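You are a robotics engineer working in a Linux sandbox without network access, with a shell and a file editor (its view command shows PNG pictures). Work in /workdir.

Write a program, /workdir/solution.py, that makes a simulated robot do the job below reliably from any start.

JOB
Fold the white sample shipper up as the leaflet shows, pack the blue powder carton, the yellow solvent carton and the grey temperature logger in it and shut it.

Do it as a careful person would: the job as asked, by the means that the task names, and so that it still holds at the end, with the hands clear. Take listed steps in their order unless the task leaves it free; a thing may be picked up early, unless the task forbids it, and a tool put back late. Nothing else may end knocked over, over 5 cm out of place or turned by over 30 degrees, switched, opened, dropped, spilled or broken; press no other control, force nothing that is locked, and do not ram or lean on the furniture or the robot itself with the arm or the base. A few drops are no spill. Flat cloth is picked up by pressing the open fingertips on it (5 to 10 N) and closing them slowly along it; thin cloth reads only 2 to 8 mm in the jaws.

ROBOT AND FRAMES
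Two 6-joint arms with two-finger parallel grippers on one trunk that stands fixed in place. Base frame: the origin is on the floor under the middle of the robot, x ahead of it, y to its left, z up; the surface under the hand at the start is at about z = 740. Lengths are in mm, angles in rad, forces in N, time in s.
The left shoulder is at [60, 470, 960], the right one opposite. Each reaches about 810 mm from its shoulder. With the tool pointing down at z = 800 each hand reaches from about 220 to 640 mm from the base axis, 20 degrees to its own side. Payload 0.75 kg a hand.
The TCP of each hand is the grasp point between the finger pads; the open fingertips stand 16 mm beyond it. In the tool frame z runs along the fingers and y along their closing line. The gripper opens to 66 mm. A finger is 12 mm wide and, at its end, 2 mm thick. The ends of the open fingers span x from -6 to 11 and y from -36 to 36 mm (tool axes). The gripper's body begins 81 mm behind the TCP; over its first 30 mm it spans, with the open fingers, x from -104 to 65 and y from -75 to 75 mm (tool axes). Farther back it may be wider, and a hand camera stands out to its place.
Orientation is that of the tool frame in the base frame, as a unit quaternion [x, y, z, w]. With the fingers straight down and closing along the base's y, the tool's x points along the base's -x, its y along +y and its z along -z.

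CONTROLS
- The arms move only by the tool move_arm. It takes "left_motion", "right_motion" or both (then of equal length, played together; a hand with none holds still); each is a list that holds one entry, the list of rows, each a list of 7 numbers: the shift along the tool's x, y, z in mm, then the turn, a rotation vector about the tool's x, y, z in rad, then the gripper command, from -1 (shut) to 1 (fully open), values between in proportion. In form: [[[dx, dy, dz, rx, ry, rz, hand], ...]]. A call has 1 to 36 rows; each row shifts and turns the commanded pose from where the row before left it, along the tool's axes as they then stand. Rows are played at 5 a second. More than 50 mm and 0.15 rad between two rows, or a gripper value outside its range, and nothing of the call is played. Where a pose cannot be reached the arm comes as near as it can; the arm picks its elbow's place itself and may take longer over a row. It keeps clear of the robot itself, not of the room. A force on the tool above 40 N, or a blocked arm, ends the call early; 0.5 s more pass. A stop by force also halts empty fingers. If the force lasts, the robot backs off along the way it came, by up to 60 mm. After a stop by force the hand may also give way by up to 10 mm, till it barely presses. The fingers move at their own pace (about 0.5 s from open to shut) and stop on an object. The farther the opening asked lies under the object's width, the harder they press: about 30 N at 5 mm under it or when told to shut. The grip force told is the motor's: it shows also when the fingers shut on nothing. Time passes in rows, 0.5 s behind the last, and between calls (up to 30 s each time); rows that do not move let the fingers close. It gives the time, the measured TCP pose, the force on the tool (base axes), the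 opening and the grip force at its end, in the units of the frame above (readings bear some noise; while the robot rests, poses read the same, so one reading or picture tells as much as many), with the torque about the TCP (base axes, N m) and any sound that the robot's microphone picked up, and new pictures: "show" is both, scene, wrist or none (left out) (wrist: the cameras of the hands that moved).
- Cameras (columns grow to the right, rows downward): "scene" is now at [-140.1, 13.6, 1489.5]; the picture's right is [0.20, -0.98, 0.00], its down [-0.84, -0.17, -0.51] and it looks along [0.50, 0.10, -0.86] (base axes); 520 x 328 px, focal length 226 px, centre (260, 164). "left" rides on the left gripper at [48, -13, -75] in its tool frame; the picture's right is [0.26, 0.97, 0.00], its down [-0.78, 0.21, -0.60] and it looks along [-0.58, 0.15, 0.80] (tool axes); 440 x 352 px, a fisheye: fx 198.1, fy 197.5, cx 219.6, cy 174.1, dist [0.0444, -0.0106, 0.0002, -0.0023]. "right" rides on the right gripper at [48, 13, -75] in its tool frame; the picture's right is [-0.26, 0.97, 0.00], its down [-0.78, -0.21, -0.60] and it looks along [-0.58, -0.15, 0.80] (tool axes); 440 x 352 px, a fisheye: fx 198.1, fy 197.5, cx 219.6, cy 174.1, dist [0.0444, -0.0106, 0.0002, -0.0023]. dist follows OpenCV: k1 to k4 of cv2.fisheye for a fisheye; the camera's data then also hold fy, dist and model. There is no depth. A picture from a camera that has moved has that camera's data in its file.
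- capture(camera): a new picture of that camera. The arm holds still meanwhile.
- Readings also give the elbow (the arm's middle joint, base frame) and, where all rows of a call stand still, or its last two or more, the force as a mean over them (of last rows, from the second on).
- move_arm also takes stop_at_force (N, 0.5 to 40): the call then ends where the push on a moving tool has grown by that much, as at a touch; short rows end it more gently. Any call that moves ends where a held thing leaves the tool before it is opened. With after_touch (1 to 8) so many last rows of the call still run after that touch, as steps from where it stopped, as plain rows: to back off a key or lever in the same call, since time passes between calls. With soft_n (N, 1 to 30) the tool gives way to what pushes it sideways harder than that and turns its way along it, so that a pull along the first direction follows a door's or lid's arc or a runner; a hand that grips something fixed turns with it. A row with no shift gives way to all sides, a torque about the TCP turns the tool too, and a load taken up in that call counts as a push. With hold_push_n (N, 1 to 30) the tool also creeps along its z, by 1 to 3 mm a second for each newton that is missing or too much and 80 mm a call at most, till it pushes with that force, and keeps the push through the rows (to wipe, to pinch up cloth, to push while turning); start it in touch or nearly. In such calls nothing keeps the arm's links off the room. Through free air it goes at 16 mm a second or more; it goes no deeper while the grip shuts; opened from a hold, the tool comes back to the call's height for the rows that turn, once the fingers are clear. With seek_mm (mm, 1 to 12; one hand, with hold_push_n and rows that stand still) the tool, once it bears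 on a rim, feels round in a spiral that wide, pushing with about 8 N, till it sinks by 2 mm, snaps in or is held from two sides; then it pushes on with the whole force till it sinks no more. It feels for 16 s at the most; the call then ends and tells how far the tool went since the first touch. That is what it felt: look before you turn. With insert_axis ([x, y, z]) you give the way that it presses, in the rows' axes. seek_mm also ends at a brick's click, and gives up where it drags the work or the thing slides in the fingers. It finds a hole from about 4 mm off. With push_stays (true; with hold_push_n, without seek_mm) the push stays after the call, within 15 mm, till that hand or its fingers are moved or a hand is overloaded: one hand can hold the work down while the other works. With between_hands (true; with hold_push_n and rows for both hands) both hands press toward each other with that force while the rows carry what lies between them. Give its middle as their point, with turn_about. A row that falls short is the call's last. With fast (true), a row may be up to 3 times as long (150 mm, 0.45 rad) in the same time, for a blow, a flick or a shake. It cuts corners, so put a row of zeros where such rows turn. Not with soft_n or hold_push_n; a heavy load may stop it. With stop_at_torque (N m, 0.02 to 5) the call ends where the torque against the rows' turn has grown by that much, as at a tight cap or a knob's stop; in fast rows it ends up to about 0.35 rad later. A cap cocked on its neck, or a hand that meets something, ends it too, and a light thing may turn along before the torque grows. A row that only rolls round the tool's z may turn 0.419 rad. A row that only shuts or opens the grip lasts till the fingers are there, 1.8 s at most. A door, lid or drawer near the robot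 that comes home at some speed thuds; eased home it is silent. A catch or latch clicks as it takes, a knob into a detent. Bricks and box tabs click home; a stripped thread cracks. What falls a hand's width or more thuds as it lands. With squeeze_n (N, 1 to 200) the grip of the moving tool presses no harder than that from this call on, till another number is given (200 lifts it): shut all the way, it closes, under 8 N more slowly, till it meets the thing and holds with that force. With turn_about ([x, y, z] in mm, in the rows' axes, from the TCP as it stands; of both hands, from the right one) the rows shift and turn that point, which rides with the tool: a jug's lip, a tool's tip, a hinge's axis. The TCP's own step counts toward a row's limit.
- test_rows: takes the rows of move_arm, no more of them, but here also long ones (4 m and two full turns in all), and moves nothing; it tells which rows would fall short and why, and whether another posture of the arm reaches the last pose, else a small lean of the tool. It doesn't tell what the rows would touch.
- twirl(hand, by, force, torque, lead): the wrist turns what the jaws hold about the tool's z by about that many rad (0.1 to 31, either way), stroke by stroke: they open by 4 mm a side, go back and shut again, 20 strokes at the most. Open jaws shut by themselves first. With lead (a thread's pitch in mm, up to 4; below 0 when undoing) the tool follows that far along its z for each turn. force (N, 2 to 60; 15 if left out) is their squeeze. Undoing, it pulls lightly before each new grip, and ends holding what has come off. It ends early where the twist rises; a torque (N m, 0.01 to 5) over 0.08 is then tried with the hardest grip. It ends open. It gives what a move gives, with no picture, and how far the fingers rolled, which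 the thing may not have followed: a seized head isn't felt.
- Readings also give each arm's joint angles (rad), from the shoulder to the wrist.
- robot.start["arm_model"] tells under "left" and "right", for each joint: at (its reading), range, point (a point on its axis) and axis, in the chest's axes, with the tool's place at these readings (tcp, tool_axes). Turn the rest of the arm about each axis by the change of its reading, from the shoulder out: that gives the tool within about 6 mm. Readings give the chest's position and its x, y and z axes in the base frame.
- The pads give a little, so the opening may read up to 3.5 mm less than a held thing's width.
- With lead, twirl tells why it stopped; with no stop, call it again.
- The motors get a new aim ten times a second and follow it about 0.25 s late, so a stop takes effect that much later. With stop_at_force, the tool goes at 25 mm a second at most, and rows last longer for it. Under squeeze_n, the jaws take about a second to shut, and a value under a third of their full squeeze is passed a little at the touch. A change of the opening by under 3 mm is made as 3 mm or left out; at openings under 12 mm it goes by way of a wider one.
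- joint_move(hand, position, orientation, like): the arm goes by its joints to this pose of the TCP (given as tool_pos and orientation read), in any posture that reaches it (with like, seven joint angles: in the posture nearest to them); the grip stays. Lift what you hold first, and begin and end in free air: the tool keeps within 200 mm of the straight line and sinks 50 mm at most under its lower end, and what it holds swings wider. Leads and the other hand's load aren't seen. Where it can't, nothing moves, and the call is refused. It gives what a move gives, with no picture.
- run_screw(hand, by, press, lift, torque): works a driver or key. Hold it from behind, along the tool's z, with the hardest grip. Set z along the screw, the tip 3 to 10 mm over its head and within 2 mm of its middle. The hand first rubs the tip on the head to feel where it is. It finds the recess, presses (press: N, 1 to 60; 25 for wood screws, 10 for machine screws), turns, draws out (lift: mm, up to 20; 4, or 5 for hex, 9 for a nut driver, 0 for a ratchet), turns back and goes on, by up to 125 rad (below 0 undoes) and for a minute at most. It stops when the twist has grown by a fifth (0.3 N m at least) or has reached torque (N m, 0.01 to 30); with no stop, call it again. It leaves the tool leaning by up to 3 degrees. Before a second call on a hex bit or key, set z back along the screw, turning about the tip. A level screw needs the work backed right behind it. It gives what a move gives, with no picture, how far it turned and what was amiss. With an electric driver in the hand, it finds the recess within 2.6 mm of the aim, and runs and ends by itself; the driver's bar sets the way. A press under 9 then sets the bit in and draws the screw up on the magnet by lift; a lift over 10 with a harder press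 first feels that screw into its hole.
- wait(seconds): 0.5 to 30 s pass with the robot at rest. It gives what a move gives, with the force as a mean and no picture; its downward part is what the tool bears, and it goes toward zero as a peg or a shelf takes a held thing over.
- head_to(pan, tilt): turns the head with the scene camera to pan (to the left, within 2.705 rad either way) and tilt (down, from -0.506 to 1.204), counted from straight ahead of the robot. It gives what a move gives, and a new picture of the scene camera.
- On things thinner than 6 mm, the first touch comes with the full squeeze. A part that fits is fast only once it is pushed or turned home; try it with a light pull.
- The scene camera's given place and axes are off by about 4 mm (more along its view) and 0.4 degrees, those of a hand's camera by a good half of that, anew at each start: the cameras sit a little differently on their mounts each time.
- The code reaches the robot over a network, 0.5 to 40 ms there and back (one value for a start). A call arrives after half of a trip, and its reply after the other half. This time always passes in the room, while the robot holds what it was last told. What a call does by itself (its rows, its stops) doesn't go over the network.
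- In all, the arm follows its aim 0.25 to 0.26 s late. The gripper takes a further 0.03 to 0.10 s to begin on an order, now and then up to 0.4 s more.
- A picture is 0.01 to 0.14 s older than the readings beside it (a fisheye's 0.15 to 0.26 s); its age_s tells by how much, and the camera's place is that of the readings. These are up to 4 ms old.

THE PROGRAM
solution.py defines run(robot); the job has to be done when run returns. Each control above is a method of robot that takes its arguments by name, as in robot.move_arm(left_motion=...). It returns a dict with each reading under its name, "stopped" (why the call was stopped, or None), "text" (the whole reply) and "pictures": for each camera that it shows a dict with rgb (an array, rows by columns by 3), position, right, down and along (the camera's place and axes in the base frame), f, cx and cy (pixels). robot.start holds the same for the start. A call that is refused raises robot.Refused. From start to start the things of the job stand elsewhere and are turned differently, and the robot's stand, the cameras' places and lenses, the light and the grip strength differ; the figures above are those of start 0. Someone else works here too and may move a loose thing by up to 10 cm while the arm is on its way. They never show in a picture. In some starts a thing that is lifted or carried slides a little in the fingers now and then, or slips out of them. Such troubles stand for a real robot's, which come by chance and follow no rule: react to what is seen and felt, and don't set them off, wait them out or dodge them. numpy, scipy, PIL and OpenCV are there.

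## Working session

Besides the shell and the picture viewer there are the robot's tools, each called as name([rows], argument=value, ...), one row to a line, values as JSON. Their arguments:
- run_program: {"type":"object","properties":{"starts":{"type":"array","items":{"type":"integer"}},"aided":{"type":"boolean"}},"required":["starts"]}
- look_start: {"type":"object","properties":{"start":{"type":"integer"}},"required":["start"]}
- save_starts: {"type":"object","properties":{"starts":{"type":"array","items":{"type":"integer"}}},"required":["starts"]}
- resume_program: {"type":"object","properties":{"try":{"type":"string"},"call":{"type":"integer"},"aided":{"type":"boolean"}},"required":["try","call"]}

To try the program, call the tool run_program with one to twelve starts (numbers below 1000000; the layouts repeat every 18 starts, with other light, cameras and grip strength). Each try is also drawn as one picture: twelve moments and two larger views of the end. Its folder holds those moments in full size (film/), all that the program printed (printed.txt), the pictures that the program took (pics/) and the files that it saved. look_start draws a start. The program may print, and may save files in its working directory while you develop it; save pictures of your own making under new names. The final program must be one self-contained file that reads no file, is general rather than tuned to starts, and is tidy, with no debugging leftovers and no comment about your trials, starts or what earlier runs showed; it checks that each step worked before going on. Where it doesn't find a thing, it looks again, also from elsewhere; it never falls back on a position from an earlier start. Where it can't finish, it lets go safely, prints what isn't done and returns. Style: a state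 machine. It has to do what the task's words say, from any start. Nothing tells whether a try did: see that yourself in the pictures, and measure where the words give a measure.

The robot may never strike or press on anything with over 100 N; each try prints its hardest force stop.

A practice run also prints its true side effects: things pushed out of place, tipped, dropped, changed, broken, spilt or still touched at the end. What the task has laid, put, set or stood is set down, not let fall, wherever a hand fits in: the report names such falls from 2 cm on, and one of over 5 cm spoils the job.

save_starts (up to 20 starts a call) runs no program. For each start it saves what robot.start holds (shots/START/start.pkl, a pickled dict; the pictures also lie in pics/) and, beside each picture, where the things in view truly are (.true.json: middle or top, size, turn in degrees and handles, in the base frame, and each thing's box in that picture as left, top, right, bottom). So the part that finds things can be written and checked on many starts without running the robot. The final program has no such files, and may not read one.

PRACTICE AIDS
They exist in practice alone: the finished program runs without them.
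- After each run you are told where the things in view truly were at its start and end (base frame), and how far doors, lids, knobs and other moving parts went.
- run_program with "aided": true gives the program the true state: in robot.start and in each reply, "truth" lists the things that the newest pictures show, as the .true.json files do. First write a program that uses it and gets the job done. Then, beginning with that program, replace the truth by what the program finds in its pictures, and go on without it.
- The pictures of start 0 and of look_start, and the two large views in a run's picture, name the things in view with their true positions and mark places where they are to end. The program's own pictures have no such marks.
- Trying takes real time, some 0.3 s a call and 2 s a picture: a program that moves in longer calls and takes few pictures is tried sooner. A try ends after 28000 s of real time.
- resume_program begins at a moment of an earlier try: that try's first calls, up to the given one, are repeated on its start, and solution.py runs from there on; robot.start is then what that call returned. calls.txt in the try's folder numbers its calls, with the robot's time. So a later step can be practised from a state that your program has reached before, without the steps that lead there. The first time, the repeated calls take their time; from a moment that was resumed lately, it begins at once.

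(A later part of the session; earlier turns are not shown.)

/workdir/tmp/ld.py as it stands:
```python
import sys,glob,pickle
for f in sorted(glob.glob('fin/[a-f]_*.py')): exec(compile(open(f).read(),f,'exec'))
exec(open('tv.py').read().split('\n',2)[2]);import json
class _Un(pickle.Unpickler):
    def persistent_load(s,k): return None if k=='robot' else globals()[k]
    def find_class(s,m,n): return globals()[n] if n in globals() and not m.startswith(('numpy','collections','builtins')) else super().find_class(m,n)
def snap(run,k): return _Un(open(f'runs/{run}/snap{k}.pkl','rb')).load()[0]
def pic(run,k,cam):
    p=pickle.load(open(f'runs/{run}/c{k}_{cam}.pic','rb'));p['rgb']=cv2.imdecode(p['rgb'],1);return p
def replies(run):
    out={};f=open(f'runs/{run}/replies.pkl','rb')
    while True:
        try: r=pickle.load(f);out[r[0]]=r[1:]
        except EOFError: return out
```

```bash
cd /workdir && N=24 python3 tmp/iw.py '067_*'
```

```text
start107 197ro (-93,101)(-118,62) w46.1 F50 T9 I44 | 198ro (-21,15)(-59,14) w38.4 F85 T49 I87 | 199ro (-23,9)(-62,9) w38.6 F85 T47 I90 | 200sq (-49,5)(-58,5) w8.3 F91 T59 I120 up1 | 201se (-49,3)(-58,3) w9.0 F91 T61 I119 | 202se (-49,3)(-58,3) w9.0 F90 T61 I119 | 203se (-21,12)(-87,12) w65.9 F52 T20 I67 | 213ro (-96,100)(-121,61) w46.1 F52 T20 I67 | 214ro (-33,43)(-58,29) w28.7 F91 T33 I81 up1 STOP | 228ro (-99,100)(-123,61) w46.1 F52 T20 I67 | 229ro (-23,15)(-61,14) w37.8 F84 T38 I95 | 230ro (-25,11)(-63,11) w37.7 F85 T40 I98 | 231sq (-50,8)(-58,8) w8.3 F91 T59 I121 | 232se (-49,3)(-58,3) w9.0 F90 T61 I118 | 233se (-49,3)(-58,3) w9.0 F90 T61 I118 | 234se (-22,12)(-87,12) w65.9 F52 T20 I69 | 244ro (-96,101)(-121,62) w46.1 F52 T20 I69 | 245ro (-25,15)(-61,15) w36.3 F84 T38 I96 | 246ro (-26,11)(-62,11) w36.3 F85 T40 I98 | 247sq (-39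,3)(-58,3) w18.9 F90 T29 I131 up1 | 248sq (-36,5)(-62,4) w25.8 F89 T33 I124 up2 | 249sq (-38,3)(-58,3) w19.6 F90 T30 I129 | 250sq (-34,3)(-60,3) w25.8 F88 T37 I116 | 251sq (-39,3)(-57,3) w19.0 F90 T29 I131
```

```bash
cd /workdir && wc -l fin/* && cat b.sh
```

```text
  286 fin/a_geo.py
  432 fin/b_vis.py
  272 fin/c_arm.py
  219 fin/d_cell.py
  323 fin/e_ops.py
  509 fin/f_job.py
 2041 total
#!/bin/bash
# ./b.sh            -> final program ; ./b.sh "OPTS" -> practice build with harness
cd /workdir; : > solution.py
for f in fin/[a-f]_*.py; do [ -s solution.py ] && printf '\n\n' >> solution.py; cat $f >> solution.py; done
if [ -n "$1" ]; then printf '\n\nOPT = dict(%s)\n' "$1" >> solution.py; cat harness.py >> solution.py; fi
python3 -c "import ast;ast.parse(open('solution.py').read())" && wc -l solution.py
```

```bash
cd /workdir && cat fin/e_ops.py
```

```text
# ---------------------------------------------------------------------------- handling card and items

SPRING_BACK = 0.6
SETTING_TIME = 8
RIM_Y, RIM_Z, WALL_GRIP_X = -55.6, 46.0, 22
FRONT_CHAIN = ('front wall', 'wall top', 'inner wall')


class SideWall:
    """Raises a side wall off the table, with the outer finger of an open hand on its far edge.

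    The edge is too thin to get under, so the finger first grips it by friction and lifts it as far
    as it will go. That leaves a gap, and the next pass takes the wall all the way over.
    """

    LENGTH, WIDTH, SQUEEZE, CREASE_TORQUE, Y, UPRIGHT = 43.5, 46, 4, 100, 15, 87

    def __init__(self, cell, arm):
        self.cell, self.rig, self.arm = cell, cell.rig, arm
        self.panel, self.floor = arm.side + ' side', 0.0

    def finger(self, out, up, width=WIDTH, lean=8):
        """The pose with the outer fingertip so far out from the crease and above the table."""
        sign = self.arm.sign
        return self.cell.over((sign * (86.5 + out), self.Y, self.floor + up), -90, (sign * lean, 0), -sign * width / 2)

    def force(self, angle, inward, around):
        """A force along the wall toward its crease, and round the crease."""
        out = self.arm.sign * level(self.cell.box['yaw'])
        return around * (UP * cos(angle) - out * sin(angle)) - inward * (out * cos(angle) + UP * sin(angle))

    def bite(self):
        """Set the finger on the table and close it against the edge."""
        edge, beside = self.LENGTH * cos(self.cell.box[self.panel]), -self.arm.sign * (self.WIDTH / 2 + 1)
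        path = self.arm.path().grip(self.WIDTH).line(self.finger(edge + 7, 12)).line(self.finger(edge + 7, -1), 4)
        self.rig.play(path.press(-2 * UP, 2), squeeze_n=200)
        self.cell.feel(self.arm, 0, beside)
        self.floor = (self.rig.tool(self.arm) @ (TIP + [0, beside, 0]))[2] - TABLE
        path = self.arm.path().grip(0).line(self.finger(edge + 1, 0), 2, self.force(0, 2 * self.SQUEEZE, -2.5))
        self.rig.play(path.pause(2), squeeze_n=self.SQUEEZE)

    def lift(self):
        path = self.arm.path().ease(UP, 3)
        for angle in (1, 3, 7, 13, 21, 30, 38, 45):
            around = self.CREASE_TORQUE / self.LENGTH * min(1, angle / 8) * max(0, 1 - angle / 40)
            path.line(self.finger(self.LENGTH * cos(angle), self.LENGTH * sin(angle)),
                      force=self.force(0, 2 * self.SQUEEZE, around))
        self.rig.play(path.pause(8))
        self.rig.play(self.arm.path().grip(OPEN).press(NO_FORCE, 2), squeeze_n=200)

    def behind(self, angle, gap=0, overlap=10):
        """The pose with the outer finger behind the wall, reaching a little beyond its edge."""
        lean = np.interp(angle, (30, 75), (12, 25))
        slope = max(angle, 90 - lean)
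        out = self.LENGTH * cos(angle) + CARD / 2 * sin(angle) - overlap * cos(slope) + gap
        up = self.LENGTH * sin(angle) + CARD / 2 * (1 - cos(angle)) - overlap * sin(slope)
        return self.finger(out, max(up, 1.5), self.opening(angle), lean)

    @staticmethod
    def opening(angle):
        return np.interp(angle, (50, 90), (40, 20))

    def push(self, angle):
        """The force that holds the wall at an angle; far over, its ears bear on the blank and add to it."""
        return self.CREASE_TORQUE / (self.LENGTH - 10) + np.interp(angle, (128, 147), (0, 4.5))

    def turn_over(self, top):
        start = self.cell.box[self.panel]
        path = self.arm.path().grip(self.opening(start)).line(self.behind(start, 12), 14)
        path.line(self.behind(start), 4, self.force(0, 3, 0))
        for angle in steps_to(start, top, 7):
            path.grip(self.opening(angle))
            path.line(self.behind(angle), force=self.force(angle, 3 * max(0, 1 - angle / 65), self.push(angle)))
        self.rig.play(path, squeeze_n=200)
        self.rig.wait(SETTING_TIME)
        path, rest = self.arm.path(), SPRING_BACK * top
        for angle in steps_to(top, rest - 20, 14):
            path.grip(self.opening(angle))
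            path.line(self.behind(angle), force=self.force(angle, 0, np.interp(angle, (rest, top), (0, self.push(angle)))))
        self.rig.play(path)

    def work(self):
        """Make passes until the wall stands."""
        cell, hover = self.cell, lambda: self.finger(self.LENGTH + 7, 55)
        cell.track(cell.look(cell.route(self.arm, hover(), self.WIDTH)))
        for attempt in range(7):
            if cell.box[self.panel] > self.UPRIGHT - attempt:
                return
            if cell.box[self.panel] < 14:
                self.bite()
                self.lift()
                angles = (0, 14, 28, 42)
            else:
                self.turn_over(152 if cell.box[self.panel] > 75 else 148)
                cell.box.expect({f'{self.arm.side} {end} ear': -10 for end in ('front', 'back')}, 8)
                angles = (86, 60, 35, 15)
            views = cell.look(self.arm.path().grip(self.WIDTH).line(hover()))
            cell.track(views, [{self.panel: angle} for angle in angles])
        if cell.box[self.panel] < self.UPRIGHT - 12:
            raise Setback(f'the {self.panel} stays down')


class InnerWall:
    """Pushes the front wall up, rolls the inner wall over it and brings its tabs to their slots.

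    One finger does the pushing, and the other comes down outside the front wall. If the panels
    are bent already, that outer finger holds the front wall up from the start.
    """

    INSIDE, THICKNESS, LOW = -50.7, 9.7, 8

    def __init__(self, cell, arm):
        self.cell, self.rig, self.arm = cell, cell.rig, arm

    def finger(self, y, z, width, lean=0):
        """The pose with the inner fingertip at a point of the box's cross section."""
        return self.cell.over((WALL_GRIP_X, y, z), 180, (0, -lean), width / 2)

    def force(self, inward, up):
        return self.cell.box.pose.R @ [0, inward, up]

    @staticmethod
    def on_face(angle, reach):
        """The point of the inner wall at a reach from its crease, when it has turned so far from upright."""
        crease = np.interp(angle, (0, 90, 100), (-60, -58, -52.5))
        return crease + reach * sin(angle) - 1.5 * cos(angle), 44.4 + reach * cos(angle) + 1.5 * sin(angle)

    def roll_flat(self):
        """Get under the three flat panels, stand them upright, and turn the inner wall till it hangs in the tray."""
        def under(angle, width, lean):
            reach = np.interp(angle, (0, 40), (86, 79))
            return self.finger(-63 - reach * cos(angle), 1 + reach * sin(angle), width, lean)

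        cell = self.cell
        cell.track(cell.look(cell.route(self.arm, self.finger(-180, 70, 0, 25), 0)))
        start = max(3, min(cell.box['front wall'], 50) - 14)
        path = self.arm.path().line(self.finger(-180, 25, 0, 25)).line(under(start, 0, 25), 10)
        for angle in steps_to(start, 88, 7):
            width, lean = np.interp(angle, (55, 88), (0, 46)), np.interp(angle, (35, 88), (25, 0))
            path.grip(width).line(under(angle, width, lean), force=1.5 * self.force(sin(angle), cos(angle)))
        for angle in (*range(0, 90, 15), *range(90, 141, 10)):
            y, z = self.on_face(angle, 35 if angle <= 90 else 36)
            width = min(OPEN, y + np.interp(angle, (60, 90, 120, 140), (140, 88, 90, 74)))
            push = self.force(cos(angle), -sin(angle)) * (3 if angle <= 90 else 5)
            path.grip(width).line(self.finger(y, z, width), force=push)
        self.rig.play(path.grip(38).line(self.finger(-28, self.LOW, 38), 3, self.force(-2, -4)).pause(2))

    def roll_bent(self):
        """Take the bent panels between the open fingers, stand the front wall upright and turn the inner wall in."""
        cell, fork = self.cell, lambda back, up=0: self.finger(-33 - back, 71 + up, 46, 58)
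        cell.track(cell.look(cell.route(self.arm, fork(65, 30), 46)))
        path = self.arm.path().line(fork(60, -4)).line(fork(30, -7), 10).line(fork(12, -2), 6, self.force(4, 0))
        path.line(fork(0), 4, self.force(6, 0)).pause(2)
        for angle in range(50, 141, 10):
            y, z = self.on_face(angle, np.interp(angle, (50, 90, 115, 140), (35, 27, 27, 34)))
            span = (y - np.interp(z, (20, 35), (-62, -57)), max(0, z - 32))
            width, push = np.hypot(*span), self.force(5 + 3 * cos(angle), -3 * sin(angle))
            path.grip(width).line(self.finger(y, z, width, bearing(span)), force=push)
        self.rig.play(path.grip(38).line(self.finger(-28, self.LOW + 2, 38), 3, NO_FORCE).pause(2))

    def straddle(self):
        """Lower the open fingers over the doubled wall."""
        cell, at = self.cell, lambda z: self.finger(RIM_Y + 18, z, 36)
        cell.track(cell.look(cell.route(self.arm, at(85), 36)))
        self.rig.play(self.arm.path().line(at(self.LOW + 4), 12))

    def squeeze(self):
        """Shut the fingers low on both walls; where the tabs stick on the base, ease off and shut them again."""
        height = (self.cell.box.pose.inverse() @ (self.arm.path().pose @ TIP))[2]
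        for _ in range(5):
            path = self.arm.path().grip(0).line(self.finger(self.INSIDE, height, self.THICKNESS), 2, self.arm.force * UP / 2)
            self.rig.play(path.pause(8), squeeze_n=200)
            if 6 < self.rig.opening(self.arm) < 10.3:
                return height
            self.rig.play(self.arm.path().grip(min(OPEN, self.rig.opening(self.arm) + 6), 3))
            height = self.LOW - 1
        raise Setback('the inner wall is not folded against the front wall')

    def seat(self):
        """Slide the lightly shut fingers down the wall, which draws the tabs into the slots, and let go."""
        height = self.squeeze()
        path = self.arm.path().ease(-UP, 2).pause(2)
        for push in (8, 15, 21):
            z = np.interp(push, (0, 21), (height, 3.8))
            path.line(self.finger(self.INSIDE, z, self.THICKNESS), 1, -push * UP).pause(3)
        self.rig.play(path, squeeze_n=8)
        self.rig.play(self.arm.path().press(NO_FORCE, 4))
        self.rig.play(self.arm.path().grip(16, 2).by(8 * UP, 4).grip(OPEN, 3), squeeze_n=200)


class Pinch:
    """A grip on a panel by its faces: where, which way the fingers point on the blank, and which is on top."""

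    def __init__(self, cell, arm, panel, spot, way, flip, depth=0):
        self.cell, self.arm, self.panel, self.depth = cell, arm, panel, depth
        axes = np.array([np.cross(UP * flip, level(way)), UP * flip, level(way)]).T
        self.grip = tips_at((*spot, CARD / 2) + depth * level(way), axes)

    def pose(self, changes=None):
        return self.cell.box.frames(changes)[self.panel] @ self.grip

    def check(self):
        if not 0.8 < self.cell.rig.opening(self.arm) < 5:
            raise Setback(f'the {self.panel} is not between the fingers')

    def take(self, width, posture=None, carried=None):
        """Slide the open fingers over the panel and shut them.

        `posture` gives angles to which the fingers bring some hinges as they shut, and `carried` is
        how the box is held off the table.
        """
        cell, arm, moved = self.cell, self.arm, carried or Pose()
        astride = lambda back: moved @ Pose(self.pose().p, self.pose(posture).R) @ Pose((0, 0, -back))
        route = cell.route(arm, astride(45 + self.depth), width)
        if carried:
            cell.rig.play(route)
        else:
            cell.track(cell.look(route))
        path = arm.path().line(astride(0), 12).grip(0).line(moved @ self.pose(posture), 4)
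        cell.rig.play(path.pause(4), squeeze_n=200)
        cell.box.expect(posture or {}, 3)
        self.check()

    def release(self):
        """Open, draw back and look."""
        return self.cell.look(self.arm.path().grip(20, 3).back(45 + self.depth))

    def fold(self, top, posture):
        """Bend the panel far over till its crease has set, and let it go at its new rest."""
        cell, path = self.cell, self.arm.path()
        start, rest = cell.box[self.panel], SPRING_BACK * top
        path.line(self.pose(posture), 6)
        for angle in steps_to(start, top, 6):
            path.line(self.pose({**posture, self.panel: angle}))
        cell.rig.play(path)
        cell.rig.wait(SETTING_TIME)
        self.check()
        path = self.arm.path()
        for angle in steps_to(top, rest - 4, 6):
            path.line(self.pose({**posture, self.panel: angle}))
        cell.rig.play(path)
        cell.box.expect({self.panel: rest - 2}, 3)
        cell.box.loosen(posture, 4)
        cell.track(self.release(), [{self.panel: angle} for angle in (rest - 2, rest - 30, start)])


class Carry:
    """Takes an item by its long faces and sets it down at the first of some goals that can be reached."""

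    LEANS = (0, 15, -15, 30, -30, 40, -40, 50, -50)

    def __init__(self, cell, arm, item, goals, height):
        self.cell, self.arm, self.item, self.goals, self.height = cell, arm, item, goals, height
        self.obstacles, self.across = cell.obstacles(arm, item.name), ITEM_SIZES[item.name][1]
        self.width = self.grip = self.goal = self.least_gap = None

    def plan(self):
        """Choose the grip and the goal; as a last resort the fingers may nudge a neighbour aside."""
        depth, widths = min(12, self.item.thickness - 12), (60, 46, self.across + 7)
        for self.least_gap, lean, self.width, heading in itertools.product((0.5, -3), self.LEANS, widths, (0, 180)):
            self.grip = tips_at((-10 * sin(lean), 0, depth + 5 * abs(sin(lean))), pointing(heading, (lean, 0)))
            if self.possible(self.descent):
                for self.goal in self.goals:
                    if self.possible(lambda path: self.retreat(self.transfer(path))):
                        return
        raise Unreachable(f'the {self.arm.side} hand cannot move the {self.item.name}')

    def hover(self):
        return self.item.pose @ self.grip @ Pose((0, 0, -60))

    def possible(self, plan):
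        try:
            path = self.arm.path().swing(self.hover())
            del path.steps[:]
            steps = reversed(plan(path).steps)
            return all(self.arm.clearance(q, width, self.obstacles) > self.least_gap for q, width, _, _ in steps)
        except Unreachable:
            return False

    def descent(self, path):
        return path.grip(self.width).line(self.hover()).line(self.item.pose @ self.grip, 14).pause(1)

    def transfer(self, path):
        above = lambda pose: Pose((*pose.p[:2], TABLE + self.height), pose.R) @ self.grip
        path.grip(self.across + 5).line(above(self.item.pose), 16).line(above(self.goal), 30)
        return path.line(self.goal @ self.grip, 12).pause(1)

    def retreat(self, path):
        return path.grip(self.across + 5, 3).back(60)

    def gripped(self):
        return abs(self.cell.rig.opening(self.arm) + 1.5 - self.across) < 5

    def approach(self):
        """Bring the hand over the item and, unless the tray's walls hide it, find it again from there."""
        cell, arm, item = self.cell, self.arm, self.item
        for _ in range(3):
            self.plan()
            view, yaw = cell.look(cell.route(arm, self.hover(), self.width))[arm.side], item['yaw']
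            if not cell.in_tray(item) and match_item(view, item, 21) < 0.35:
                raise Setback(f'the {item.name} is not where it was')
            item.state['yaw'] = yaw + wrap(item['yaw'] - yaw, 180)
            if self.possible(lambda path: self.retreat(self.transfer(self.descent(path)))):
                return self
        raise Unreachable(f'there is no room to grip the {item.name}')

    def run(self):
        cell, rig, arm, item = self.cell, self.cell.rig, self.arm, self.item
        rig.play(self.descent(arm.path()).grip(0, 5), squeeze_n=200)
        if not self.gripped():
            raise Setback(f'the {item.name} is not between the fingers')
        path = self.transfer(arm.path())
        path.steps = [(q, 0, force, lead) for q, _, force, lead in path.steps]
        try:
            rig.play(path)
        except Setback:
            if self.gripped():
                rig.set_down(arm)
            raise
        if not self.gripped():
            raise Setback(f'the {item.name} has slipped out')
        item.put(self.goal)
        return cell.look(self.retreat(arm.path()))
```

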